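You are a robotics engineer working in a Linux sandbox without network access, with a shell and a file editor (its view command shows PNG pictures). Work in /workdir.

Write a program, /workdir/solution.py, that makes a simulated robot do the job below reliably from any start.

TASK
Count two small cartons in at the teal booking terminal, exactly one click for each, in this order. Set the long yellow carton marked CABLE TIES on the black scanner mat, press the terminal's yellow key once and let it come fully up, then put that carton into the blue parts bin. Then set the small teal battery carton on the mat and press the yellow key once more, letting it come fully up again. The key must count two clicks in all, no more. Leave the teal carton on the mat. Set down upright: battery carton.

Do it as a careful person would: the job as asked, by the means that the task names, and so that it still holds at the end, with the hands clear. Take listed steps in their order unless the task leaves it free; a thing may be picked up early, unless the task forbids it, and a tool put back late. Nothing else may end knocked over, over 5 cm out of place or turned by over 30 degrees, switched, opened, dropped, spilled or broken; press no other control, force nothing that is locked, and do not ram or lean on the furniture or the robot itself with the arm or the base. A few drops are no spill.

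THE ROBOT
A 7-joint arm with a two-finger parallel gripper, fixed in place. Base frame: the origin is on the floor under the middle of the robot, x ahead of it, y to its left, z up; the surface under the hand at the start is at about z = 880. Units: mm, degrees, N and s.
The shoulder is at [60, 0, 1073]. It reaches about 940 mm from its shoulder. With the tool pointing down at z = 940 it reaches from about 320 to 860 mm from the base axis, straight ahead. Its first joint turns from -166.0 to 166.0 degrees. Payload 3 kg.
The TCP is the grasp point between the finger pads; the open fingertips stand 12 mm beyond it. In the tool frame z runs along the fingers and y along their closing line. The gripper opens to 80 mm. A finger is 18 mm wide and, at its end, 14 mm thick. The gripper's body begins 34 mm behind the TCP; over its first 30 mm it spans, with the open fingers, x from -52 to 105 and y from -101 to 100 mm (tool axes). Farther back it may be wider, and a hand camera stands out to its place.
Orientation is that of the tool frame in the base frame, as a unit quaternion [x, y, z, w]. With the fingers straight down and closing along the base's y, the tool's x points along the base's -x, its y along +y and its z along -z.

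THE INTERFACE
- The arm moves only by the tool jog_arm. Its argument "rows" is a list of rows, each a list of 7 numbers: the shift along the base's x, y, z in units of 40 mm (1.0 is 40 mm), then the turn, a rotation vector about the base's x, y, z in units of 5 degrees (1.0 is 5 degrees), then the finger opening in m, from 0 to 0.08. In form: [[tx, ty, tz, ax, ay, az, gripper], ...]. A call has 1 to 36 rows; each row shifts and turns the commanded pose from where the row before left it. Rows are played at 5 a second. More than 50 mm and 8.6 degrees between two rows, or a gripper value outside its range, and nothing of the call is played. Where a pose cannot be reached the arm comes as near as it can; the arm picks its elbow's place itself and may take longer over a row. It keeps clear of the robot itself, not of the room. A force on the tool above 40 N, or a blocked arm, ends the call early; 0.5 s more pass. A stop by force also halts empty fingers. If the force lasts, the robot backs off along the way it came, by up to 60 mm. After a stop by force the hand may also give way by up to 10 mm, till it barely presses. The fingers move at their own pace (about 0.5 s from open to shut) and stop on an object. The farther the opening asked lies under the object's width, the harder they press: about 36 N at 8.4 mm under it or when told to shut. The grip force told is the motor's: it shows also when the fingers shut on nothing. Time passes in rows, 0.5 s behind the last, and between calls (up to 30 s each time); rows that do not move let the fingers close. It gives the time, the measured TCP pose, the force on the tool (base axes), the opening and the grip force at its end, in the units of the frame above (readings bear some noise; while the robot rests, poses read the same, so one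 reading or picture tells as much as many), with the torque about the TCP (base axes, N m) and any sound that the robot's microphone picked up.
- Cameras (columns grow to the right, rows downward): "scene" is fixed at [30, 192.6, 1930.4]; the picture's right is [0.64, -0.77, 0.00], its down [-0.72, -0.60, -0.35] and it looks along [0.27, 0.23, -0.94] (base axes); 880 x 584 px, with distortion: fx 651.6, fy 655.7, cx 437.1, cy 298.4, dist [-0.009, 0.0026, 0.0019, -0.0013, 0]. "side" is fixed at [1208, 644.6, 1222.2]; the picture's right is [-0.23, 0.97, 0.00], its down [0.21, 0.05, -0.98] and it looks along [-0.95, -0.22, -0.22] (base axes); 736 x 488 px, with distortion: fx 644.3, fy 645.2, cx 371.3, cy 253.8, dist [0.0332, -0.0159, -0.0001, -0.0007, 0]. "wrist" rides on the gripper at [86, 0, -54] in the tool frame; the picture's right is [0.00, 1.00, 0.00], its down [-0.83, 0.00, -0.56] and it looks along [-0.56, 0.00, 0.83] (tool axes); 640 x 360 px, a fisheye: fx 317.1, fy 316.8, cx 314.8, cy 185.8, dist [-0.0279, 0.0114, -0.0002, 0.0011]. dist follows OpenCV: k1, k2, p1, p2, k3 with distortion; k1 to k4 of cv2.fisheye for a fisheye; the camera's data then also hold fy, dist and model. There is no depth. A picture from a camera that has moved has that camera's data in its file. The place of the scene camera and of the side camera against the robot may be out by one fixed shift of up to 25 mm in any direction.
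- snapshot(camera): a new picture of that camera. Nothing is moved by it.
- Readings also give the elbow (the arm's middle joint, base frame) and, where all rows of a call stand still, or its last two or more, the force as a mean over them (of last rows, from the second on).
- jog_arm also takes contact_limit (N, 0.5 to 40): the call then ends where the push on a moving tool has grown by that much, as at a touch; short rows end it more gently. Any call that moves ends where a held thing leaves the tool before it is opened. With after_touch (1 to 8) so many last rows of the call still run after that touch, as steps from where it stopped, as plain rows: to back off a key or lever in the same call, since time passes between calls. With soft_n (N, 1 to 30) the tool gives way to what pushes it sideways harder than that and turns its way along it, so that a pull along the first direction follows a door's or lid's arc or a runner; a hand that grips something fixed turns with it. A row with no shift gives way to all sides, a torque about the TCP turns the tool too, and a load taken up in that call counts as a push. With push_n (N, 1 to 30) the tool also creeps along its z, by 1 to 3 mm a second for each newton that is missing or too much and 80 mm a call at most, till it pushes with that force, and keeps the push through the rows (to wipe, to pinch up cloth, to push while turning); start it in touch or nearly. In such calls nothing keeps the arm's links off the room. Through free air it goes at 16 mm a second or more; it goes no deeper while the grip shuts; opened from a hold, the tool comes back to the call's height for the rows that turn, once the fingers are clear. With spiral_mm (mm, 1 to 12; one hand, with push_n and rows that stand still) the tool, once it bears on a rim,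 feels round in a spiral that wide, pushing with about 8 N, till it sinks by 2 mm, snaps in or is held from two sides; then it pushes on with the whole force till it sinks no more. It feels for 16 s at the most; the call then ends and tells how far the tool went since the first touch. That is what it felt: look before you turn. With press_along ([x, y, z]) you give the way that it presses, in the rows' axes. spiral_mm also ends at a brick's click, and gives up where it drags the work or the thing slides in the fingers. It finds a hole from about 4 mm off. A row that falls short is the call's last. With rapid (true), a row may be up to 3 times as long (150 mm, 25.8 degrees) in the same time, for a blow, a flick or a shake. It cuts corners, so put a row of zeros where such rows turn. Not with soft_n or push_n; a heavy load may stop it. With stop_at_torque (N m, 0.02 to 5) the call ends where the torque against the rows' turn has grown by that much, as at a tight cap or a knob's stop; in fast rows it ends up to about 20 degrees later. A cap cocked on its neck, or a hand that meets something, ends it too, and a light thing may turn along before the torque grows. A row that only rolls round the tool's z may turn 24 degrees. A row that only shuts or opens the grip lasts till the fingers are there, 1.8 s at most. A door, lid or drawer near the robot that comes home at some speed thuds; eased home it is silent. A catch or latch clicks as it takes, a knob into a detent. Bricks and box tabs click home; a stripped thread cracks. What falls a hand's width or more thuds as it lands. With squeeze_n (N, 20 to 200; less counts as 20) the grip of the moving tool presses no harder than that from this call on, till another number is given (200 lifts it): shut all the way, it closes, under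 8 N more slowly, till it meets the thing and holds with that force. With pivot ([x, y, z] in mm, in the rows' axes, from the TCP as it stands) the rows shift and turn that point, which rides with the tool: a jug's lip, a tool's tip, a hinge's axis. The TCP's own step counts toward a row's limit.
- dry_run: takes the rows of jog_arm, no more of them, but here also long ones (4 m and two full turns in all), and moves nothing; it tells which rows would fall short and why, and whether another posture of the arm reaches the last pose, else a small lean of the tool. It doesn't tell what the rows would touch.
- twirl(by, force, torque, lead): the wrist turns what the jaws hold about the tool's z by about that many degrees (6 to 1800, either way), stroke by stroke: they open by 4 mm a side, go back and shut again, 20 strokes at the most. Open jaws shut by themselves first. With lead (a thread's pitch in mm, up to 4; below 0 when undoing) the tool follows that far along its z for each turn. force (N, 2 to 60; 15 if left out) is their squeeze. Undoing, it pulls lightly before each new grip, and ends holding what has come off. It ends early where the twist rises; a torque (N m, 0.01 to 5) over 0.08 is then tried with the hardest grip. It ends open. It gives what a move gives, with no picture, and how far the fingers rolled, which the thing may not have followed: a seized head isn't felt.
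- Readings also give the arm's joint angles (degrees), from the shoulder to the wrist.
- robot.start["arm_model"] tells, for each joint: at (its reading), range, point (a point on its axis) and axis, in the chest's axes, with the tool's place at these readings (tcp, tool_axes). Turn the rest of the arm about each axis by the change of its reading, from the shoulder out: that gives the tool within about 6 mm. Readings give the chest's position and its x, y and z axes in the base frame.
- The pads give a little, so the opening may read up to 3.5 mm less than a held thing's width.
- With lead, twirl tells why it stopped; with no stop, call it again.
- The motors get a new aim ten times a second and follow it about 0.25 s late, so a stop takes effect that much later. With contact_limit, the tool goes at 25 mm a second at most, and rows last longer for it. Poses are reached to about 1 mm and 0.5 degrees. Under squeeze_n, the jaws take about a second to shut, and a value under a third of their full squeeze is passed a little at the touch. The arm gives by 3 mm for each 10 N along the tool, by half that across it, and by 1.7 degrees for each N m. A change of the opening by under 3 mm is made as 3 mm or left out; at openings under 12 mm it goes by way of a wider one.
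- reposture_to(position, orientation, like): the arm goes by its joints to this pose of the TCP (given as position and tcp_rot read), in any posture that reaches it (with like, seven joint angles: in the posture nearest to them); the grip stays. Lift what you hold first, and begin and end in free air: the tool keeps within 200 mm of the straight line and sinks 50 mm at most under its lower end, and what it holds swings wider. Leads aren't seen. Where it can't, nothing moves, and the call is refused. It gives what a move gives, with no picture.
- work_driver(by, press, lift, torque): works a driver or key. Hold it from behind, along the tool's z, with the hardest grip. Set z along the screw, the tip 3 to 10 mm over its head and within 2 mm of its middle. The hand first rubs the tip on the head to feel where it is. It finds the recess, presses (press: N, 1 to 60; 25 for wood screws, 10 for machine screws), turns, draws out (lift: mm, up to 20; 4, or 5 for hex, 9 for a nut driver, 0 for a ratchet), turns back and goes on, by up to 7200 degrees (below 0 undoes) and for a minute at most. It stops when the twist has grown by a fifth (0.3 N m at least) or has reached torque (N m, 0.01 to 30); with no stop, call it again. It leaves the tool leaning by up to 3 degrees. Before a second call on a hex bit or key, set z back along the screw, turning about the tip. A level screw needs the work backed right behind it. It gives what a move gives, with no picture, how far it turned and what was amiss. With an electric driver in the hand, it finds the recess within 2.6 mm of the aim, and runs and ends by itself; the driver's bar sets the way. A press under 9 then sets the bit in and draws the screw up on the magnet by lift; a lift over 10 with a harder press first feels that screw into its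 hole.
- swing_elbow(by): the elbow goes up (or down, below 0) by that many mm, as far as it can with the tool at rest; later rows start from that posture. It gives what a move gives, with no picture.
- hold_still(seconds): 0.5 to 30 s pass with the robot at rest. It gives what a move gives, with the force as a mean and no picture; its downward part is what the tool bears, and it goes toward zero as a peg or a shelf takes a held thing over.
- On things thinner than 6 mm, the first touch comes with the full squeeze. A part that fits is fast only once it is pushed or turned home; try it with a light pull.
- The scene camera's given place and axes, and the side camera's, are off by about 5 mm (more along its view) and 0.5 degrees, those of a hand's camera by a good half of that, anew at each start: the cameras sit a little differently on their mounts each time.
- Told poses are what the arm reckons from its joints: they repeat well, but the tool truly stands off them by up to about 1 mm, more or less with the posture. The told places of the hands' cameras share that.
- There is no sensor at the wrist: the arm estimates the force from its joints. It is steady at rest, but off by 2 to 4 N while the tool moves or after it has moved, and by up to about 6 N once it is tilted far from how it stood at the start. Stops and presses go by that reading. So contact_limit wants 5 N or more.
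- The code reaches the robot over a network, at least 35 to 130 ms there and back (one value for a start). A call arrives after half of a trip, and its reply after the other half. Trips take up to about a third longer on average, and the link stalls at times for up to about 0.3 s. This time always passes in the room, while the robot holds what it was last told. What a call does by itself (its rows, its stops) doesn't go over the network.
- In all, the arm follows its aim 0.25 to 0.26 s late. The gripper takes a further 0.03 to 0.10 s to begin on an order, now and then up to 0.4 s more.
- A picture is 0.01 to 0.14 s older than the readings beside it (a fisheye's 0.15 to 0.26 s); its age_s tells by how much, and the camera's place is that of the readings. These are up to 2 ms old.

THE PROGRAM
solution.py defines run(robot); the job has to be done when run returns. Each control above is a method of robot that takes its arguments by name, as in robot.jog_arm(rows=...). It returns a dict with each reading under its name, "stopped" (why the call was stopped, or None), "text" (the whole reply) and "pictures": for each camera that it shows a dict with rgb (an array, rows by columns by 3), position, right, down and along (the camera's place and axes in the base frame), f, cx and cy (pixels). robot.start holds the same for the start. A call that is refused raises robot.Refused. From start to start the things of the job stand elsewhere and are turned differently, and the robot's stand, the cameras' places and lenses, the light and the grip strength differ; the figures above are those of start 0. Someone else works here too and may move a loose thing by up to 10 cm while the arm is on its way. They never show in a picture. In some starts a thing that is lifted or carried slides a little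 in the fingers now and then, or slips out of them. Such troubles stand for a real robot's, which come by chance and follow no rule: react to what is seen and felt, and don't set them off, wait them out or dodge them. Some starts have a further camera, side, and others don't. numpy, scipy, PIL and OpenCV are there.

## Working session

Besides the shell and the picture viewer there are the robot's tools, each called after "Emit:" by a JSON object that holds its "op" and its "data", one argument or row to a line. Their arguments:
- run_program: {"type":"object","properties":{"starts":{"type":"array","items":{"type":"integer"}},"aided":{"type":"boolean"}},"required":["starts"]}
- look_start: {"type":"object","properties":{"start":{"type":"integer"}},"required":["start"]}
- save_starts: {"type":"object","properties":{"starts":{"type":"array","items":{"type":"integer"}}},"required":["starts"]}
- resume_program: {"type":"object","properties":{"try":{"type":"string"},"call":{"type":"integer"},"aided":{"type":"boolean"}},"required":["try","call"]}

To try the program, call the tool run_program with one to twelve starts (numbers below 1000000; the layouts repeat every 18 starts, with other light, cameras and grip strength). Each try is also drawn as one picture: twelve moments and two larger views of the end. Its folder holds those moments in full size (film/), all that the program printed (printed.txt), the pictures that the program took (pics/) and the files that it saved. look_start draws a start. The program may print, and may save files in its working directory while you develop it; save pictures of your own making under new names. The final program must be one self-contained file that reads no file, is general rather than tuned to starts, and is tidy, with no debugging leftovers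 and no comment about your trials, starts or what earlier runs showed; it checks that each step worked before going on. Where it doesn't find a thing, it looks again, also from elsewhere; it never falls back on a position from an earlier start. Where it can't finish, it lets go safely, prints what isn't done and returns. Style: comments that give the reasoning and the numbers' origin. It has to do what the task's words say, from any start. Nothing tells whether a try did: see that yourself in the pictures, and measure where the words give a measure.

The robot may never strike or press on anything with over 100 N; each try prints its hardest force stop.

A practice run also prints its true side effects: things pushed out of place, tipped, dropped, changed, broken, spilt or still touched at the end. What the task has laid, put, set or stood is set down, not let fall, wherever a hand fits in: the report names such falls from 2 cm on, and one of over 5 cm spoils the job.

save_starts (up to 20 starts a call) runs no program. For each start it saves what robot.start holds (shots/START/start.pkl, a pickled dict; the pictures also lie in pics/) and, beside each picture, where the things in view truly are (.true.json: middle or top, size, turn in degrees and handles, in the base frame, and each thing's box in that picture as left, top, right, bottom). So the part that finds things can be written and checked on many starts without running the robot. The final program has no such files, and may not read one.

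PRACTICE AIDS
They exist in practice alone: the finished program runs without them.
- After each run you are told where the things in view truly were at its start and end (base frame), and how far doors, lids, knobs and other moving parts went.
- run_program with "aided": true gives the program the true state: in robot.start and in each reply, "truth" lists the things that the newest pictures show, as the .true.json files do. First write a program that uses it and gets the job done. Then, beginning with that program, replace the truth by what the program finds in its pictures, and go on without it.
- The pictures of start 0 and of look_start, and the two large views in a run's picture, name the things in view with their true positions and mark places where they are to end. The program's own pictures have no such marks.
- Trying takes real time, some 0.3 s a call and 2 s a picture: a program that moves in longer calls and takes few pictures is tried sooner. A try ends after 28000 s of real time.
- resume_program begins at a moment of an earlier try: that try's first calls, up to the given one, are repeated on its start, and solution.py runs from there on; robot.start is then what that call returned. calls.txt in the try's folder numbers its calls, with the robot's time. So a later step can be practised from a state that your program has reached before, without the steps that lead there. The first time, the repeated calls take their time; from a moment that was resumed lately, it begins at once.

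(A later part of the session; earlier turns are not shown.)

```bash
cd /workdir; ls; ls runs; wc -l src/*.py; cat runs/010_start1/printed.txt | head -150
```

```text
dev
pics
runs
shots
solution.py
src
start0
v
002_start0
003_start0
004_start0
005_start9
009_start1
010_start1
  235 src/a_geom.py
  214 src/b_see.py
  239 src/c_move.py
  555 src/d_job.py
   51 src/z_dev.py
 1294 total
   0.0 find radi #-1 ('mat', 0) s0.93 [304.4, 566.7, 884.0] [89.2, 0.0, 0.0]
   0.0 find radi #-1 ('terminal', 0) s0.85 [71.6, 648.2, 942.0] [-0.3, 0.0, 0.0]
   0.0 find radi #-1 ('bin', 0) s0.97 [585.6, 526.4, 960.0] [-0.3, 0.0, 0.0]
   5.0 jog n15  -> [197.0, 353.6, 1200.7] err1.2 F[0.3, -1.9, 1.3] w80.1 g0.0 q[80, -36, -8, 135, -6, 76, 5]  
   5.0 find fish #0 ('mat', 0) s0.95 [318.8, 575.9, 884.0] [90.0, 0.0, 0.0]
   5.0 find fish #0 ('terminal', 0) s0.89 [89.2, 652.8, 942.0] [-0.2, 0.0, 0.0]
   5.0 find fish #0 ('bin', 0) s0.76 [593.8, 537.1, 960.0] [-1.1, 0.0, 0.0] TRUE [600.0, 540.0, 920.0] y180.0 t0
   5.0 find fish #0 ('ties', 0) s0.95 [89.2, 426.1, 920.0] [96.6, 0.0, 0.0] TRUE [89.0, 429.0, 900.0] y-84.0 t0
   5.0 find radi #0 ('ties', 0) s1.00 [85.9, 424.3, 920.0] [95.3, 0.0, 0.0] TRUE [89.0, 429.0, 900.0] y-84.0 t0
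   5.0 find fish #0 ('cells', 0) s0.85 [440.1, 356.0, 934.0] [111.5, 0.0, 0.0] TRUE [443.0, 358.0, 907.0] y-69.0 t0
   5.0 find radi #0 ('cells', 0) s0.98 [443.4, 350.0, 934.0] [110.4, 0.0, 0.0] TRUE [443.0, 358.0, 907.0] y-69.0 t0
   5.0 find fish #0 ('device', 0) s0.73 [-101.6, 374.6, 930.0] [0.4, 0.0, 0.0]
   5.0 find radi #0 ('device', 0) s1.00 [-106.7, 373.0, 930.0] [-0.3, 0.0, 0.0]
   5.0 choose to look from: [87.0, 410.0, 1015.0] [275.0, 0.0, 0.0] tw-9 sp355
  11.6 jog n10  -> [87.1, 409.4, 1015.0] err0.4 F[-0.8, 0.7, -0.7] w80.1 g0.1 q[91, -20, -4, 148, -2, 51, -7]  
  11.6 find fish #1 ('ties', 0) s0.97 [89.2, 426.0, 920.0] [96.7, 0.0, 0.0] TRUE [89.0, 429.0, 900.0] y-84.0 t0
  11.6 choose to grip the CABLE TIES carton: [89.0, 426.0, 904.0] [277.0, 0.0, 0.0] tw-11 sp341
  13.7 jog n4  -> [89.7, 426.1, 954.4] err0.7 F[-1.8, -0.3, 1.0] w80.1 g0.1 q[90, -10, -4, 149, -1, 41, -10]  
  13.7   confirm #2 ('ties', 0) s0.00 [86.3, 424.9, 920.0] [98.4, 0.0, 0.0] TRUE [37.0, 401.0, 900.0] y-81.0 t0 gap 3.1
  13.7 find fish #2 ('ties', 0) s0.79 [44.1, 403.8, 920.0] [98.8, 0.0, 0.0] TRUE [37.0, 401.0, 900.0] y-81.0 t0
the CABLE TIES carton is not where it was; trying again
  13.7 choose to look from: [46.0, 389.0, 1015.0] [279.0, 0.0, 0.0] tw-7 sp336
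  16.0 jog n5  -> [46.6, 388.8, 1014.5] err1.0 F[0.1, -0.6, -0.9] w80.1 g0.0 q[95, -24, -3, 152, -1, 51, -5]  
  16.0 find fish #3 ('ties', 0) s0.97 [32.0, 395.8, 920.0] [98.5, 0.0, 0.0] TRUE [31.0, 398.0, 900.0] y-82.0 t0
  16.0 choose to grip the CABLE TIES carton: [32.0, 396.0, 910.0] [278.0, 0.0, 0.0] tw-4 sp312
  18.1 jog n4  -> [31.2, 396.4, 953.7] err1.0 F[0.0, -0.1, -1.3] w80.1 g0.0 q[95, -15, -1, 155, 0, 40, -4]  
  18.1   confirm #4 ('ties', 0) s0.97 [31.8, 397.2, 920.0] [98.6, 0.0, 0.0] TRUE [31.0, 398.0, 900.0] y-82.0 t0 gap 1.3
  20.4 jog n3 {'contact_limit': 7} -> [31.9, 396.9, 910.8] err0.9 F[-2.5, 1.0, 0.6] w80.1 g0.0 q[94, -8, 0, 156, 0, 32, -4]  
  20.4   confirm #5 ('ties', 0) s0.72 [30.7, 398.6, 920.0] [100.5, 0.0, 0.0] TRUE [31.0, 398.0, 900.0] y-82.0 t0 gap 1.9
  22.9 jog n1 {'squeeze_n': 20} -> [31.9, 397.0, 910.6] err0.2 F[-2.3, -0.6, 4.0] w49.5 g17.2 q[94, -8, 0, 156, 0, 32, -4]  
  22.9   take_over #6 ('ties', 0) s0.73 [31.9, 399.2, 917.7] [98.8, 0.0, -0.2] TRUE [32.0, 399.0, 900.0] y-81.0 t0 gap 3.1
  22.9 take_over load [-2.2, 0.0, -9.4] [180.0, 0.0, 180.0] eye [ 0.   0.4 -2.3]
  24.1 jog n3  -> [31.8, 396.7, 942.6] err0.3 F[-0.2, -0.6, -1.2] w49.5 g17.1 q[94, -13, 0, 155, 0, 38, -5]  
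  24.1 find radi #7 ('cells', 0) s0.98 [443.4, 349.9, 934.0] [110.3, 0.0, 0.0] TRUE [443.0, 358.0, 907.0] y-69.0 t0
  24.1 find radi #7 ('bin', 0) s0.91 [602.1, 533.4, 960.0] [-0.2, 0.0, 0.0] TRUE [600.0, 540.0, 920.0] y180.0 t0
  24.1 choose onto the mat: [318.0, 574.0, 915.0] [240.0, -0.0, 0.0] tw6 sp543
  28.8 jog n15  -> [318.0, 575.0, 946.9] err1.1 F[-0.3, 0.2, -0.6] w49.5 g17.2 q[79, 22, -14, 108, 7, 50, 1]  
  28.8   check_load #8 ('ties', 0) s0.76 [319.1, 576.7, 956.3] [60.1, 0.5, 0.3] TRUE [319.0, 576.0, 936.0] y-120.0 t1 gap 0.8
  32.6 jog n14 {'contact_limit': 7} -> [317.5, 574.4, 914.4] err5.8 F[-0.5, -0.9, 1.3] w49.5 g16.9 q[78, 25, -14, 109, 8, 47, 1]  stopped in row 13: the force on the tool changed by as much as was ask
  33.5 jog n1 {'squeeze_n': 20} -> [317.5, 574.4, 914.4] err0.5 F[0.4, 0.1, 1.6] w70.6 g0.1 q[78, 25, -13, 108, 8, 47, 0]  
  34.7 jog n3  -> [317.6, 574.5, 955.7] err0.2 F[-0.2, 0.1, 1.1] w70.6 g0.0 q[78, 22, -14, 107, 7, 52, 1]  
  34.7 choose to look from: [297.0, 529.0, 1005.0] [246.0, 24.0, 0.0] tw0 sp423
  37.1 jog n9  -> [297.3, 528.4, 1005.3] err0.4 F[-1.9, 0.2, 0.6] w70.6 g0.0 q[78, 2, -13, 135, 0, 18, 0]  
  37.1 find fish #9 ('ties', 0) s1.00 [317.8, 575.1, 924.0] [60.1, 0.0, 0.0] TRUE [318.0, 576.0, 904.0] y-120.0 t0
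  37.1 find radi #10 ('ties', 1) s0.60 [317.0, 572.8, 934.0] [60.4, 0.0, 0.0] TRUE [318.0, 576.0, 904.0] y-120.0 t0
  42.2 jog n1 {'squeeze_n': 20} -> [297.1, 528.4, 1005.5] err0.3 F[-1.6, 0.4, 0.5] w0.0 g14.2 q[79, 2, -13, 135, 0, 18, 0]  
  42.2 choose to the key: [89.0, 649.0, 953.0] [270.0, 21.0, 0.0] tw-2 sp496
  45.0 jog n11  -> [89.0, 625.1, 1014.0] err0.8 F[-0.3, 0.9, 0.8] w0.0 g13.5 q[91, 9, -4, 123, 3, 28, -5]  
  45.0   measure_key #11 ('terminal', 0) s0.88 [89.7, 655.1, 942.0] [-0.0, 0.0, 0.0] gap 2.4
  45.0 choose to the key: [90.0, 651.0, 953.0] [270.0, 21.0, 0.0] tw-3 sp499
  46.5 jog n4  -> [89.8, 647.9, 962.5] err0.4 F[0.3, -0.4, -1.3] w0.0 g13.8 q[90, 17, -3, 120, 4, 22, -6]  
  51.6 jog n27 {'contact_limit': 12, 'after_touch': 2} -> [89.9, 644.6, 971.6] err12.0 F[-0.1, 2.0, -1.0] w0.0 g13.8 q[89, 16, -2, 120, 4, 24, -6] click, click 
  52.7 jog n3  -> [88.8, 624.8, 1014.1] err0.4 F[1.4, 2.1, 0.1] w0.0 g14.0 q[90, 9, -2, 123, 2, 27, -5]  
press 12 True 0.11403994 ['heard: click, click']
  54.1 jog n1 {'squeeze_n': 20} -> [89.1, 624.7, 1013.9] err0.4 F[1.2, 2.2, -0.1] w80.1 g0.0 q[90, 9, -2, 123, 2, 27, -5]  
  54.1 choose to look from: [292.0, 530.0, 1005.0] [240.0, 24.0, 0.0] tw6 sp423
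  56.7 jog n10  -> [292.1, 529.3, 1004.8] err0.7 F[-1.5, 1.6, 1.6] w80.1 g0.1 q[78, 2, -12, 135, -7, 19, 13]  
  56.7 find fish #13 ('ties', 0) s1.00 [317.7, 575.3, 924.0] [60.1, 0.0, 0.0] TRUE [318.0, 576.0, 904.0] y-120.0 t0
  56.7 choose to grip the CABLE TIES carton: [318.0, 575.0, 919.0] [240.0, 0.0, 0.0] tw6 sp545
  60.2 jog n9  -> [317.1, 575.8, 957.9] err0.8 F[0.0, -0.5, 0.2] w80.1 g0.0 q[78, 21, -13, 107, 6, 52, 2]  
  60.2   confirm #14 ('ties', 0) s0.97 [318.3, 575.6, 924.0] [59.9, 0.0, 0.0] TRUE [318.0, 576.0, 904.0] y-120.0 t0 gap 0.7
  62.4 jog n3 {'contact_limit': 7} -> [318.8, 574.8, 919.3] err1.0 F[-0.2, 0.0, 0.2] w80.1 g0.1 q[77, 25, -12, 109, 7, 47, 1]  
  62.4   confirm #15 ('ties', 0) s0.78 [318.5, 576.0, 924.0] [60.4, 0.0, 0.0] TRUE [318.0, 576.0, 904.0] y-120.0 t0 gap 0.5
  64.8 jog n1 {'squeeze_n': 20} -> [318.5, 575.2, 919.2] err0.5 F[-1.6, -0.8, 1.3] w49.3 g20.9 q[77, 25, -12, 109, 7, 47, 1]  
  64.8   take_over #16 ('ties', 0) s0.77 [318.9, 575.8, 924.1] [60.3, 0.0, 0.1] TRUE [319.0, 575.0, 904.0] y-120.0 t0 gap 0.5
  64.8 take_over load [-0.7, 0.0, -4.8] [180.0, -0.1, 180.0] eye [ 0.   0.4 -2.3]
  66.0 jog n3  -> [318.6, 575.0, 950.9] err0.4 F[-0.8, 0.3, -1.2] w49.1 g20.6 q[77, 22, -12, 108, 6, 51, 2]  
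  66.0 find radi #17 ('cells', 0) s0.98 [443.4, 350.0, 934.0] [110.3, 0.0, 0.0] TRUE [443.0, 358.0, 907.0] y-69.0 t0
  66.0 find radi #17 ('bin', 0) s0.95 [602.0, 533.4, 960.0] [-0.2, 0.0, 0.0] TRUE [600.0, 540.0, 920.0] y180.0 t0
  66.0 choose into the bin: [594.0, 537.0, 948.0] [269.0, 0.0, 0.0] tw-44 sp674
  72.0 jog n20  -> [593.3, 537.5, 1004.9] err0.7 F[-0.1, 0.7, -4.0] w49.1 g20.8 q[55, 45, -16, 63, 12, 74, -48]  
  72.0   check_load #18 ('ties', 0) s0.77 [593.3, 537.7, 1009.3] [88.4, 0.3, 0.2] TRUE [593.0, 537.0, 990.0] y-92.0 t0 gap 0.7
  72.0   confirm #18 ('bin', 0) s0.72 [600.0, 539.2, 960.0] [-0.2, 0.0, 0.0] TRUE [600.0, 540.0, 920.0] y180.0 t0 gap 6.6
  72.0 choose into the bin: [600.0, 539.0, 948.0] [270.0, 0.0, 0.0] tw-45 sp680
  73.1 jog n2  -> [599.9, 538.7, 1005.2] err0.5 F[-2.7, -1.5, 0.3] w49.1 g21.1 q[54, 46, -15, 60, 11, 75, -50]  
  77.4 jog n13 {'contact_limit': 7} -> [600.2, 539.5, 948.5] err3.3 F[0.3, 0.0, 4.0] w49.1 g20.8 q[55, 49, -16, 65, 13, 68, -50]  
  79.1 jog n1 {'squeeze_n': 20} -> [600.2, 539.5, 948.5] err0.0 F[0.4, 0.2, 1.1] w56.3 g0.2 q[55, 49, -16, 65, 13, 68, -50]  
  80.5 jog n4  -> [599.9, 539.4, 1002.3] err2.9 F[-0.7, -0.4, -0.2] w56.3 g0.0 q[54, 46, -16, 60, 12, 75, -50]  
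  80.5 choose to look from: [600.0, 491.0, 1105.0] [270.0, 0.0, 0.0] tw-48 sp685
  82.3 jog n6  -> [600.0, 490.3, 1105.9] err0.9 F[0.4, -0.3, 0.8] w56.3 g0.1 q[52, 36, -16, 62, 10, 83, -52]  
  82.3 in_bin True
  83.9 jog n1 {'squeeze_n': 20} -> [600.0, 490.5, 1105.4] err0.5 F[-0.6, -0.2, 1.4] w80.1 g0.2 q[52, 36, -16, 62, 10, 83, -52]  
  83.9 choose to look from: [449.0, 336.0, 1029.0] [290.0, 0.0, 0.0] tw-69 sp456
  86.7 jog n11  -> [448.4, 336.5, 1029.7] err0.5 F[1.3, 0.3, -0.7] w80.1 g0.1 q[56, -3, -15, 129, -1, 54, -69]  
  86.7 find fish #20 ('cells', 0) s0.97 [442.9, 357.4, 934.0] [110.8, 0.0, 0.0] TRUE [443.0, 358.0, 907.0] y-69.0 t0
  86.7 choose to grip the battery carton: [443.0, 357.0, 918.0] [291.0, 0.0, 0.0] tw-68 sp439
  88.6 jog n4  -> [443.3, 357.6, 967.5] err0.7 F[-0.6, -1.1, -0.4] w63.9 g0.1 q[56, 4, -13, 130, 1, 46, -68]  
  88.6   confirm #21 ('cells', 0) s0.98 [443.1, 357.7, 934.0] [111.0, 0.0, 0.0] TRUE [443.0, 358.0, 907.0] y-69.0 t0 gap 0.4
  91.3 jog n4 {'contact_limit': 7} -> [443.1, 357.4, 918.1] err0.3 F[0.1, 0.1, 0.8] w61.0 g0.0 q[60, 9, -17, 132, 4, 39, -71]  
  91.3   confirm #22 ('cells', 0) s0.74 [442.9, 358.1, 934.0] [110.7, 0.0, 0.0] TRUE [443.0, 358.0, 907.0] y-69.0 t0 gap 0.4
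  93.5 jog n1 {'squeeze_n': 20} -> [443.1, 357.6, 918.4] err0.4 F[-2.8, -0.5, 1.0] w32.0 g16.4 q[60, 9, -17, 132, 4, 39, -71]  
  93.5   take_over #23 ('cells', 0) s0.75 [442.8, 357.8, 934.6] [111.1, 0.0, 0.2] TRUE [443.0, 358.0, 907.0] y-69.0 t0 gap 0.7
  93.5 take_over load [-0.3, 0.0, -15.6] [180.0, -0.0, 180.0] eye [ 0.   0.2 -1.7]
  94.7 jog n3  -> [442.9, 357.5, 949.6] err0.8 F[0.3, -2.9, -2.1] w32.0 g17.2 q[60, 6, -17, 131, 3, 44, -70]  
  94.7 find radi ties None TRUE [600.0, 540.0, 933.0] y-91.0 t0
  94.7 find radi #24 ('bin', 0) s0.86 [601.7, 533.4, 960.0] [-0.4, 0.0, 0.0] TRUE [600.0, 540.0, 920.0] y180.0 t0
  94.7 choose onto the mat: [379.0, 511.0, 922.0] [240.0, 0.0, 0.0] tw-2 sp517
  97.7 jog n9  -> [379.0, 510.6, 955.0] err0.7 F[-1.6, 0.0, -4.3] w32.0 g17.2 q[73, 17, -16, 114, 6, 49, -7]  
  97.7   check_load #25 ('cells', 0) s0.75 [379.1, 510.8, 970.3] [60.4, 0.1, 0.1] TRUE [379.0, 511.0, 943.0] y-120.0 t0 gap 0.3
 101.0 jog n14 {'contact_limit': 7} -> [378.7, 510.7, 922.8] err6.4 F[1.1, -0.9, -0.7] w32.0 g17.3 q[72, 20, -15, 115, 8, 45, -7]  stopped in row 10: the force on the tool changed by as much as was ask
 101.9 jog n1 {'squeeze_n': 20} -> [379.0, 510.5, 922.8] err0.5 F[-1.3, -1.7, 0.8] w52.0 g0.1 q[73, 20, -15, 115, 8, 45, -6]  
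 103.1 jog n3  -> [378.9, 510.2, 970.0] err0.5 F[-1.3, 0.9, -0.2] w52.0 g0.1 q[73, 16, -15, 114, 6, 51, -5]  
 103.1 choose to look from: [361.0, 482.0, 1029.0] [238.0, 12.0, 0.0] tw0 sp461
 105.7 jog n10  -> [360.9, 481.8, 1028.5] err0.2 F[1.8, 1.1, -0.5] w52.0 g0.1 q[72, 1, -14, 128, 0, 39, 0]  
 105.7 find fish #26 ('cells', 0) s1.00 [378.3, 509.4, 938.0] [59.5, 0.0, 0.0] TRUE [379.0, 511.0, 911.0] y-120.0 t0
 105.7 find radi cells None TRUE [379.0, 511.0, 911.0] y-120.0 t0
 109.4 jog n1 {'squeeze_n': 20} -> [360.8, 481.7, 1028.5] err0.1 F[1.7, 1.0, -0.2] w0.0 g0.0 q[72, 1, -14, 128, 0, 39, 0]  
 109.4 choose to the key: [90.0, 651.0, 953.0] [270.0, 21.0, 0.0] tw-3 sp499
 113.5 jog n17  -> [89.7, 628.8, 1014.6] err0.6 F[-1.1, 1.6, 1.7] w0.0 g0.0 q[90, 9, -2, 122, 2, 28, -4]  
 113.5   measure_key #28 ('terminal', 0) s0.88 [89.8, 654.8, 942.1] [-0.1, 0.0, 0.0] gap 0.7
 113.5 choose to the key: [90.0, 651.0, 953.0] [270.0, 20.0, 0.0] tw-3 sp498
 115.0 jog n4  -> [90.6, 647.1, 962.3] err0.6 F[-1.1, 2.3, 1.7] w0.0 g0.1 q[88, 17, -1, 120, 4, 23, -6]  
 120.1 jog n27 {'contact_limit': 12, 'after_touch': 2} -> [90.5, 643.5, 970.7] err11.4 F[-2.2, 0.6, -1.5] w0.0 g0.0 q[88, 16, -1, 121, 3, 23, -5] click 
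 121.2 jog n3  -> [89.4, 628.4, 1015.0] err0.6 F[-1.5, 0.6, -1.3] w0.0 g0.0 q[88, 9, -1, 122, 2, 28, -4]  
press 12 True 0.97662914 ['heard: click']
 124.9 jog n15  -> [197.0, 354.2, 1199.7] err0.5 F[-1.4, 0.3, 0.2] w0.0 g0.1 q[79, -36, -8, 135, -5, 76, 5]  
Both cartons are counted in.
```

```bash
cd /workdir; cat src/a_geom.py src/b_see.py
```

```text
"""Count two cartons in at the booking terminal, with one click of its key for each.

Every thing of the job has a measured solid model.  Its place is found by laying the model's
outline on the colour edges of a picture: roughly with the scene camera, and exactly with the
hand camera just before the hand acts on it.  Hand poses and routes are picked from candidates
that the arm can reach and that keep hand, wrist and load clear of those models.  Whatever ends
in a touch is done slowly and under a contact limit.

Units are mm, degrees and N; places are in the base frame unless a comment names another.
"""

import collections
import copy
import functools
import heapq
import itertools

import cv2
import numpy as np
from scipy import ndimage
from scipy.spatial.transform import Rotation


class GiveUp(Exception):
    """The job cannot go on; the text says why."""


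class Hindered(Exception):
    """A step did not go as planned, and may be tried again after a new look."""


class Slipped(Exception):
    """The carton has left the fingers."""


# ---------------------------------------------------------------------------------------------
# Geometry
# ---------------------------------------------------------------------------------------------

UP = np.array([0.0, 0.0, 1.0])
DOWNWARD = np.diag([1.0, -1.0, -1.0])  # tool axes with the fingers down and the camera along +x


def turn(axis, degrees):
    return Rotation.from_euler(axis, degrees, degrees=True).as_matrix()


def length(vector):
    return float(np.linalg.norm(vector))


def unit(vector):
    return vector / max(length(vector), 1e-9)


def bearing(vector):
    return float(np.degrees(np.arctan2(vector[1], vector[0])))


def ring(radius, count=8):
    angles = np.arange(count) * 2 * np.pi / count
    return radius * np.stack([np.cos(angles), np.sin(angles), np.zeros(count)], axis=1)


class Frame:
    """A rigid pose: origin p and axes R.  Calling it maps its own points into the parent."""

    def __init__(self, p=(0, 0, 0), R=np.eye(3)):
        self.p, self.R = np.array(p, float), np.array(R, float)

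    def __call__(self, points):
        return np.asarray(points, float) @ self.R.T + self.p

    def __matmul__(self, other):
        return Frame(self(other.p), self.R @ other.R)

    def inverse(self):
        return Frame(-self.p @ self.R, self.R.T)

    def moved(self, shift):
        return Frame(self.p + shift, self.R)

    def backed(self, distance):
        """The pose drawn back along its own z, the way the fingers point."""
        return self.moved(-distance * self.R[:, 2])

    def turn_to(self, other):
        """The rotation vector, in degrees about the base axes, from this pose to the other."""
        return Rotation.from_matrix(other.R @ self.R.T).as_rotvec(degrees=True)

    def gap_to(self, other):
        """How far two poses differ; a degree counts as 1 mm, its arc at a carton's end."""
        return max(length(other.p - self.p), length(self.turn_to(other)))


class Prism:
    """A convex solid: an anticlockwise profile in (y, z), drawn out along x."""

    def __init__(self, x_range, profile):
        profile = np.array(profile, float)
        count = len(profile)
        near, far = (np.column_stack([np.full(count, float(x)), profile]) for x in x_range)
        sides = np.roll(profile, -1, axis=0) - profile
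        self.corners = np.vstack([near, far])
        self.normals = np.array([unit(np.array([0, dz, -dy])) for dy, dz in sides]
                                + [(-1, 0, 0), (1, 0, 0)])
        self.offsets = (self.corners @ self.normals.T).max(axis=0)
        self.edges = []  # both ends of each edge, and the two faces that meet in it
        for i in range(count):
            j = (i + 1) % count
            self.edges += [(near[i], near[j], i, count), (far[i], far[j], i, count + 1),
                           (near[j], far[j], i, j)]
        # At 6 mm spacing a 3 mm bin wall cannot pass between two points unnoticed.
        self.wire = np.vstack([np.linspace(a, b, int(length(b - a) / 6) + 2)
                               for a, b, _, _ in self.edges])

    def distance(self, points):
        """Distance of the points from the solid, negative inside it."""
        over = points @ self.normals.T - self.offsets
        return np.linalg.norm(np.maximum(over, 0), axis=-1) + np.minimum(over.max(axis=-1), 0)

    def edge_samples(self, spacing):
        """Evenly spread points on the edges, with each one's direction and two faces."""
        points, directions, faces = [], [], []
        for a, b, first, second in self.edges:
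            count = int(round(length(b - a) / spacing))
            points += [a + (b - a) * (k + 0.5) / count for k in range(count)]
            directions += [unit(b - a)] * count
            faces += [(first, second)] * count
        return np.array(points), np.array(directions), np.array(faces)


def block(x_range, y_range, z_range):
    (y0, y1), (z0, z1) = y_range, z_range
    return Prism(x_range, [(y0, z0), (y1, z0), (y1, z1), (y0, z1)])


def patch(x_half, y_half):
    """A grid of points on a level rectangle round the origin."""
    return np.array([(x, y, 0.0) for x in np.linspace(-x_half, x_half, 7)
                     for y in np.linspace(-y_half, y_half, 4)])


# ---------------------------------------------------------------------------------------------
# The things.  Their sizes are measured on the equipment; their places never are assumed.
# ---------------------------------------------------------------------------------------------

BENCH = 880.0  # the working surface, as the robot's description gives it
MAT_HALF, MAT_THICKNESS = 150.0, 4.0


class Model:
    """What a thing looks like and what room it takes.  The origin is on its top.

    shape, colour: the solid whose outline shows in that colour against `ground`.
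    cues: (colour, radius) rings round the origin, a quick test of where it may stand at all.
    face: (colour, points) on its top, which tell it from a mere outline.
    step, yaws: the grid of the search.  solids: what the arm has to keep clear of.
    plain: how far down from its top the colour is unbroken by print, sheen or shadow.
    """

    def __init__(self, shape, colour, cues, face, step, yaws, solids=None, ground=None, plain=np.inf):
        self.shape, self.colour, self.cues, self.face = shape, colour, cues, face
        self.step, self.yaws, self.ground, self.plain = step, yaws, ground, plain
        self.solids = solids or [shape]
        self.size = np.ptp(shape.corners, axis=0)
        self.height = -shape.corners[:, 2].min()
        girth = self.size[0] + self.size[1]
        self.sparse, self.dense = shape.edge_samples(girth / 9), shape.edge_samples(girth / 50)


class Thing:
    """A model at a place.  `score` (0 to 1) tells how well a picture bore that out."""

    def __init__(self, model, frame, score=0.0):
        self.model, self.frame, self.score = model, frame, score

    def corners(self):
        return self.frame(self.model.shape.corners)

    def middle(self):
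        return self.corners().mean(axis=0)


def carton_model(colour, long, wide, high):
    shape = block((-long / 2, long / 2), (-wide / 2, wide / 2), (-high, 0))
    return Model(shape, colour, [(colour, wide / 2 - 5)], (colour, patch(long / 2 - 6, wide / 2 - 5)),
                 step=5, yaws=range(0, 180, 10), plain=0.45 * high)


# The scanner's head (70 x 75, 395 to 440 over the mat's middle) hangs on a boom from a post
# behind the mat; all three are taken a little larger here.  The mat's y points to the post.
MAT = Model(
    block((-MAT_HALF, MAT_HALF), (-MAT_HALF, MAT_HALF), (-MAT_THICKNESS, 0)), "black",
    [("black", 60), ("black", 115)], ("black", patch(130, 130)), step=12, yaws=range(0, 90, 5),
    solids=[block((-38, 38), (-45, 50), (386, 450)), block((-15, 15), (50, 200), (380, 450)),
            block((-32, 32), (152, 212), (-MAT_THICKNESS, 450))],
    ground="wood")

# The terminal is a desk of 260 x 160 whose panel rises from 40 to 100 toward +y.  Its origin is
# the middle of the key's cap; the second solid covers dial and power switch, the third the key.
PANEL_SLOPE = 20.5
PANEL = Frame(R=turn("x", PANEL_SLOPE))  # z stands out of the panel, against the key's travel
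DESK = Prism((-220, 40), [(-38, -62), (122, -62), (122, 38), (-38, -22)])
TERMINAL = Model(
    DESK, "teal", [("key", 4), ("black", 26)],
    ("black", PANEL(patch(110, 35) + (-90, 12, -7))), step=6, yaws=range(0, 360, 3),
    solids=[DESK, block((-210, -75), (-20, 32), (-62, 32)),
            Prism((-18, 18), [(-14, -62), (14, -62), (14, 6), (-14, -5)])])

# The bin is 110 x 160 x 80 with walls of 3; toward +y its sides slope down to a low front.  The
# two boxes of fuses in it leave no room beside them, so a carton comes to rest on their tops.
BIN_PROFILE = [(-80, -80), (80, -80), (80, -40), (42, 0), (-80, 0)]
BIN = Model(
    Prism((-55, 55), BIN_PROFILE), "blue", [("blue", 58)],
    ("blue", np.vstack([patch(50, 75)[:4], patch(50, 75)[-4:]])),
    step=8, yaws=range(0, 360, 8), plain=45,
    # From above its ends look alike, so the arm takes all four walls to be of full height.
    solids=[block(x, y, (-80, 0)) for x, y in (((-55, -52), (-80, 80)), ((52, 55), (-80, 80)),
                                               ((-55, 55), (-80, -77)), ((-55, 55), (77, 80)))])
BIN_CONTENTS = BENCH + 33  # a floor of 3 and boxes of 30

# Each carton as it should stand, then as it may lie after a fall: on its side, on its end.
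TIES = [carton_model("yellow", *size) for size in ((110, 50, 40), (110, 40, 50), (50, 40, 110))]
CELLS = [carton_model("teal", *size) for size in ((75, 32, 54), (75, 54, 32), (54, 32, 75))]

# A green box with a black top lies near the cartons.  It is no part of the job, only in the way.
DEVICE = Model(block((-40, 40), (-60, 60), (-50, 0)), "green", [("green", 42)], ("black", patch(30, 50)),
               step=8, yaws=range(0, 180, 10))

MODELS = {"mat": [MAT], "terminal": [TERMINAL], "bin": [BIN], "ties": TIES, "cells": CELLS,
          "device": [DEVICE]}
# The bin holds a yellow box and the terminal is teal: their pixels say nothing about a carton.
LOOKALIKE = {"ties": "bin", "cells": "terminal"}


# ---------------------------------------------------------------------------------------------
# Seeing
# ---------------------------------------------------------------------------------------------

# Ranges of hue (degrees), saturation and value.  They are wide enough for a colour cast of some
# 12 degrees; the wood (saturation up to 0.52) stays under the cartons' yellow (0.65 and more).
COLOURS = {
    "yellow": ((36, 68), (0.60, 1), (0.18, 1)),
    "key": ((36, 68), (0.38, 1), (0.35, 1)),
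    "green": ((85, 138), (0.40, 1), (0.15, 1)),
    "teal": ((146, 197), (0.30, 1), (0.10, 1)),
    "blue": ((204, 236), (0.42, 1), (0.08, 1)),
    "wood": ((15, 65), (0.12, 0.6), (0.25, 1)),
    "black": ((0, 360), (0, 0.33), (0, 0.42)),
}
FISHEYE_RIM = 325  # px from the middle; beyond it the hand camera's picture is dark
SLIDES = (0, 1, 5)  # of x, y, z and the turns about them: how a standing thing can move


class View:
    """One picture with its camera; `shift` corrects the camera's told place."""

    def __init__(self, picture, shift=0.0):
        self.camera = picture
        self.origin = np.array(picture["position"], float) + shift
        self.axes = np.array([picture["right"], picture["down"], picture["along"]], float)
        self.rgb = cv2.GaussianBlur(np.asarray(picture["rgb"], np.float32) / 255, (0, 0), 0.8)
        self.hsv = cv2.cvtColor(self.rgb, cv2.COLOR_RGB2HSV)
        self.masks = {}
        self.clear = np.ones(self.rgb.shape[:2], np.float32)  # 0 where the picture tells nothing
        if picture.get("model") == "fisheye":
            rows, columns = np.indices(self.clear.shape)
            self.clear[np.hypot(columns - picture["cx"], rows - picture["cy"]) > FISHEYE_RIM] = 0

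    def project(self, points):
        """Pixel (column, row) of each point, by OpenCV's two lens models."""
        camera, k = self.camera, self.camera.get("dist", np.zeros(5))
        x, y, z = np.moveaxis((points - self.origin) @ self.axes.T, -1, 0)
        if camera.get("model") == "fisheye":
            radius = np.hypot(x, y) + 1e-9
            angle = np.minimum(np.arctan2(radius, z), 1.6)
            s = angle ** 2
            scale = angle * (1 + s * (k[0] + s * (k[1] + s * (k[2] + s * k[3])))) / radius
            a, b = x * scale, y * scale
        else:
            x, y = x / np.maximum(z, 1), y / np.maximum(z, 1)
            s = np.minimum(x * x + y * y, 1.5)  # farther out the polynomial would fold back
            scale = 1 + s * (k[0] + s * (k[1] + s * k[4]))
            a = x * scale + 2 * k[2] * x * y + k[3] * (s + 2 * x * x)
            b = y * scale + k[2] * (s + 2 * y * y) + 2 * k[3] * x * y
        return np.stack([camera["f"] * a + camera["cx"],
                         camera.get("fy", camera["f"]) * b + camera["cy"]], axis=-1)

    def pixels_per_mm(self, points):
        return self.camera["f"] / np.linalg.norm(points - self.origin, axis=-1)

    def mask(self, colour):
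        if colour not in self.masks:
            low, high = np.array(COLOURS[colour], float).T
            self.masks[colour] = (cv2.inRange(self.hsv, low, high + 1e-3) > 0).astype(np.float32)
        return self.masks[colour]

    def without(self, solids, border=4):
        """This view, with the picture left out of account where the (frame, solid) pairs show."""
        covered = np.zeros(self.clear.shape, np.uint8)
        for frame, solid in solids:
            pixels = np.clip(self.project(frame(solid.wire)), -5000, 5000).astype(np.int32)
            cv2.fillConvexPoly(covered, cv2.convexHull(pixels), 1)
        covered = cv2.dilate(covered, np.ones((2 * border + 1,) * 2, np.uint8))
        rest = copy.copy(self)
        rest.clear = self.clear * (1 - covered)
        return rest

    def share(self, colour, points):
        """The share of the points (last axis but one) in view that show the colour, and of
        all the points the share that is in view."""
        pixels = self.project(points)
        clear = sample(self.clear, pixels)
        hits = (sample(self.mask(colour), pixels) * clear).sum(axis=-1)
        return hits / np.maximum(clear.sum(axis=-1), 1e-6), clear.mean(axis=-1)


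def sample(image, pixels):
    """The image between its pixels; 0 outside it."""
    return ndimage.map_coordinates(image, [pixels[..., 1], pixels[..., 0]], order=1)


def outline(view, model, samples, places, axes):
    """For many poses at once: the edge samples' pixels, their outward normals in the picture,
    and their weights.  Only those on the outline count, between a face seen and a face turned
    away, and little where print may reach the edge."""
    points, directions, faces = samples
    eyes = np.einsum("ni,nij->nj", view.origin - places, axes)
    facing = eyes @ model.shape.normals.T > model.shape.offsets
    on_outline = facing[:, faces[:, 0]] != facing[:, faces[:, 1]]

    def pixels_of(local):
        return view.project(local @ axes.transpose(0, 2, 1) + places[:, None])

    pixels = pixels_of(points)
    along = pixels_of(points + directions) - pixels
    normals = along[..., ::-1] * (1, -1) / (np.linalg.norm(along, axis=-1, keepdims=True) + 1e-9)
    outward = pixels - pixels_of(points + 0.02 * (model.shape.corners.mean(axis=0) - points))
    normals *= np.sign((normals * outward).sum(axis=-1, keepdims=True))
    return pixels, normals, on_outline * np.where(points[:, 2] > -model.plain, 1, 0.2)


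def rate(view, model, samples, places, axes, slack):
    """Score poses from 0 to 1: the model's colour has to end within `slack` mm of its outline,
    and its top has to show.  What is out of view counts as half borne out."""
    pixels, normals, weights = outline(view, model, samples, places, axes)
    probe = normals * np.maximum(slack * view.pixels_per_mm(places), 2.5)[:, None, None]
    mask = view.mask(model.colour)
    inside = np.max([sample(mask, pixels - depth * probe) for depth in (0.3, 1, 1.7)], axis=0)
    ground = view.mask(model.ground) if model.ground else 1 - mask
    clear = sample(view.clear, pixels + probe) * sample(view.clear, pixels - probe)
    borne_out = inside * sample(ground, pixels + probe) * clear + 0.4 * (1 - clear)
    edges = (borne_out * weights).sum(axis=1) / np.maximum(weights.sum(axis=1), 1)
    colour, points = model.face
    face, _ = view.share(colour, points @ axes.transpose(0, 2, 1) + places[:, None])
    # Print and contents cover up to 0.4 of a top.
    return edges * np.minimum(0.3 + face / 0.6 * 0.7, 1)


def edge_offsets(view, model, pixels, normals, reach):
    """How far out along each normal the model's colour ends (px), and how distinct that is."""
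    steps = np.arange(-reach - 2, reach + 2.1, 0.5)
    line = pixels[:, None] + steps[None, :, None] * normals[:, None]
    mask = sample(view.mask(model.colour), line)
    drop = np.maximum(mask[:, :-8] + mask[:, 2:-6] - mask[:, 6:-2] - mask[:, 8:], 0) / 2
    clear = sample(view.clear, line)
    drop *= (clear[:, :-8] > 0.99) & (clear[:, 8:] > 0.99)
    # A threshold only says which edge is meant; the steepest change of colour says where it is.
    rgb = np.stack([sample(view.rgb[..., channel], line) for channel in range(3)], axis=-1)
    change = np.linalg.norm(rgb[:, 5:-3] - rgb[:, 3:-5], axis=-1)
    # Where the colour comes back farther out, the edge is most likely one of the print.
    beyond = np.maximum.accumulate(mask[:, :7:-1], axis=1)[:, ::-1]
    steps = steps[4:-4]
    merit = np.minimum(drop, 0.5) * change * (1 - 0.8 * beyond) / (1 + (steps / reach) ** 2)
    best = np.argmax(merit, axis=1)
    return steps[best], drop[np.arange(len(best)), best]


def consensus(effect, offsets, weights, tolerance):
    """The amounts of the freedoms (columns of `effect`) that explain most of the offsets.

    Edges of print and of neighbouring things are outliers, so guesses from a few samples each
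    compete first.  The damping holds still a freedom about which the picture says nothing.
    """
    count, freedoms = effect.shape
    damping = 0.05 * np.eye(freedoms)
    if weights.sum() < 1:
        return np.zeros(freedoms)
    drawn = np.random.default_rng(0).choice(count, (120, freedoms + 1), p=weights / weights.sum())
    rows = effect[drawn].transpose(0, 2, 1)
    guesses = np.linalg.solve(rows @ effect[drawn] + damping, rows @ offsets[drawn][..., None])[..., 0]
    support = 1 / (1 + ((offsets - guesses @ effect.T) / tolerance) ** 2) @ weights
    amounts = guesses[np.argmax(support - 0.01 * (guesses ** 2).sum(axis=1))]
    for _ in range(4):
        weighted = effect.T * weights / (1 + ((offsets - effect @ amounts) / tolerance) ** 2) ** 2
        amounts = np.linalg.solve(weighted @ effect + damping, weighted @ offsets)
    return amounts


def refine(view, thing, freedoms=SLIDES, slack=None):
    """Move the thing, in its own axes and the given freedoms, till its outline lies on the edges."""
    model, frame = thing.model, thing.frame
    slack = slack or 1.6 * model.step

    def nudged(amounts):
        twist = np.zeros(6)
        twist[list(freedoms)] = amounts
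        return frame @ Frame(twist[:3], Rotation.from_rotvec(twist[3:], degrees=True).as_matrix())

    for share in (1, 1, 0.5, 0.3):
        pixels, normals, weights = (
            part[0] for part in outline(view, model, model.dense, frame.p[None], frame.R[None]))
        points, pixels, normals, weights = (
            part[weights > 0] for part in (model.dense[0], pixels, normals, weights))
        scale = view.pixels_per_mm(thing.middle())
        offsets, distinct = edge_offsets(view, model, pixels, normals, max(share * slack * scale, 3))
        effect = np.stack([((view.project(nudged(one)(points)) - pixels) * normals).sum(axis=1)
                           for one in np.eye(len(freedoms))], axis=1)
        # The models hold to about a millimetre, and an edge's place to a pixel or two.
        frame = nudged(consensus(effect, offsets, weights * (distinct > 0.3), max(scale, 1.5)))
    score = rate(view, model, model.dense, frame.p[None], frame.R[None], 2.0)[0]
    return Thing(model, frame, score)


def search(view, model, floor, around, radius):
    """The best fit of the model standing on `floor` within `radius` of a point, or None."""
    span = np.arange(-radius, radius + 1, model.step)
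    grid = np.stack(np.meshgrid(span, span), axis=-1).reshape(-1, 2)
    grid = grid[np.linalg.norm(grid, axis=1) <= radius] + around[:2]
    places = np.column_stack([grid, np.full(len(grid), floor + model.height)])
    places = places[sample(view.clear, view.project(places)) > 0.5]
    hint = np.ones(len(places))
    for colour, spread in model.cues:
        hint = np.minimum(hint, view.share(colour, places[:, None] + ring(spread))[0])
    likeliest = np.argsort(-hint)[:700]  # several times the grid points that a thing covers
    places = places[likeliest[hint[likeliest] > 0.35]]
    if not len(places):
        return None
    starts = []
    for yaw in model.yaws:
        axes = turn("z", yaw)
        scores = rate(view, model, model.sparse, places, np.tile(axes, (len(places), 1, 1)), model.step)
        starts.append(Thing(model, Frame(places[np.argmax(scores)], axes), scores.max()))
    starts.sort(key=lambda start: -start.score)
    best = max((refine(view, start) for start in starts[:5]), key=lambda fit: fit.score)
    about_face = Thing(model, best.frame @ Frame(R=turn("z", 180)))  # the bin looks much alike so
    return max(best, refine(view, best), refine(view, about_face), key=lambda fit: fit.score)
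```

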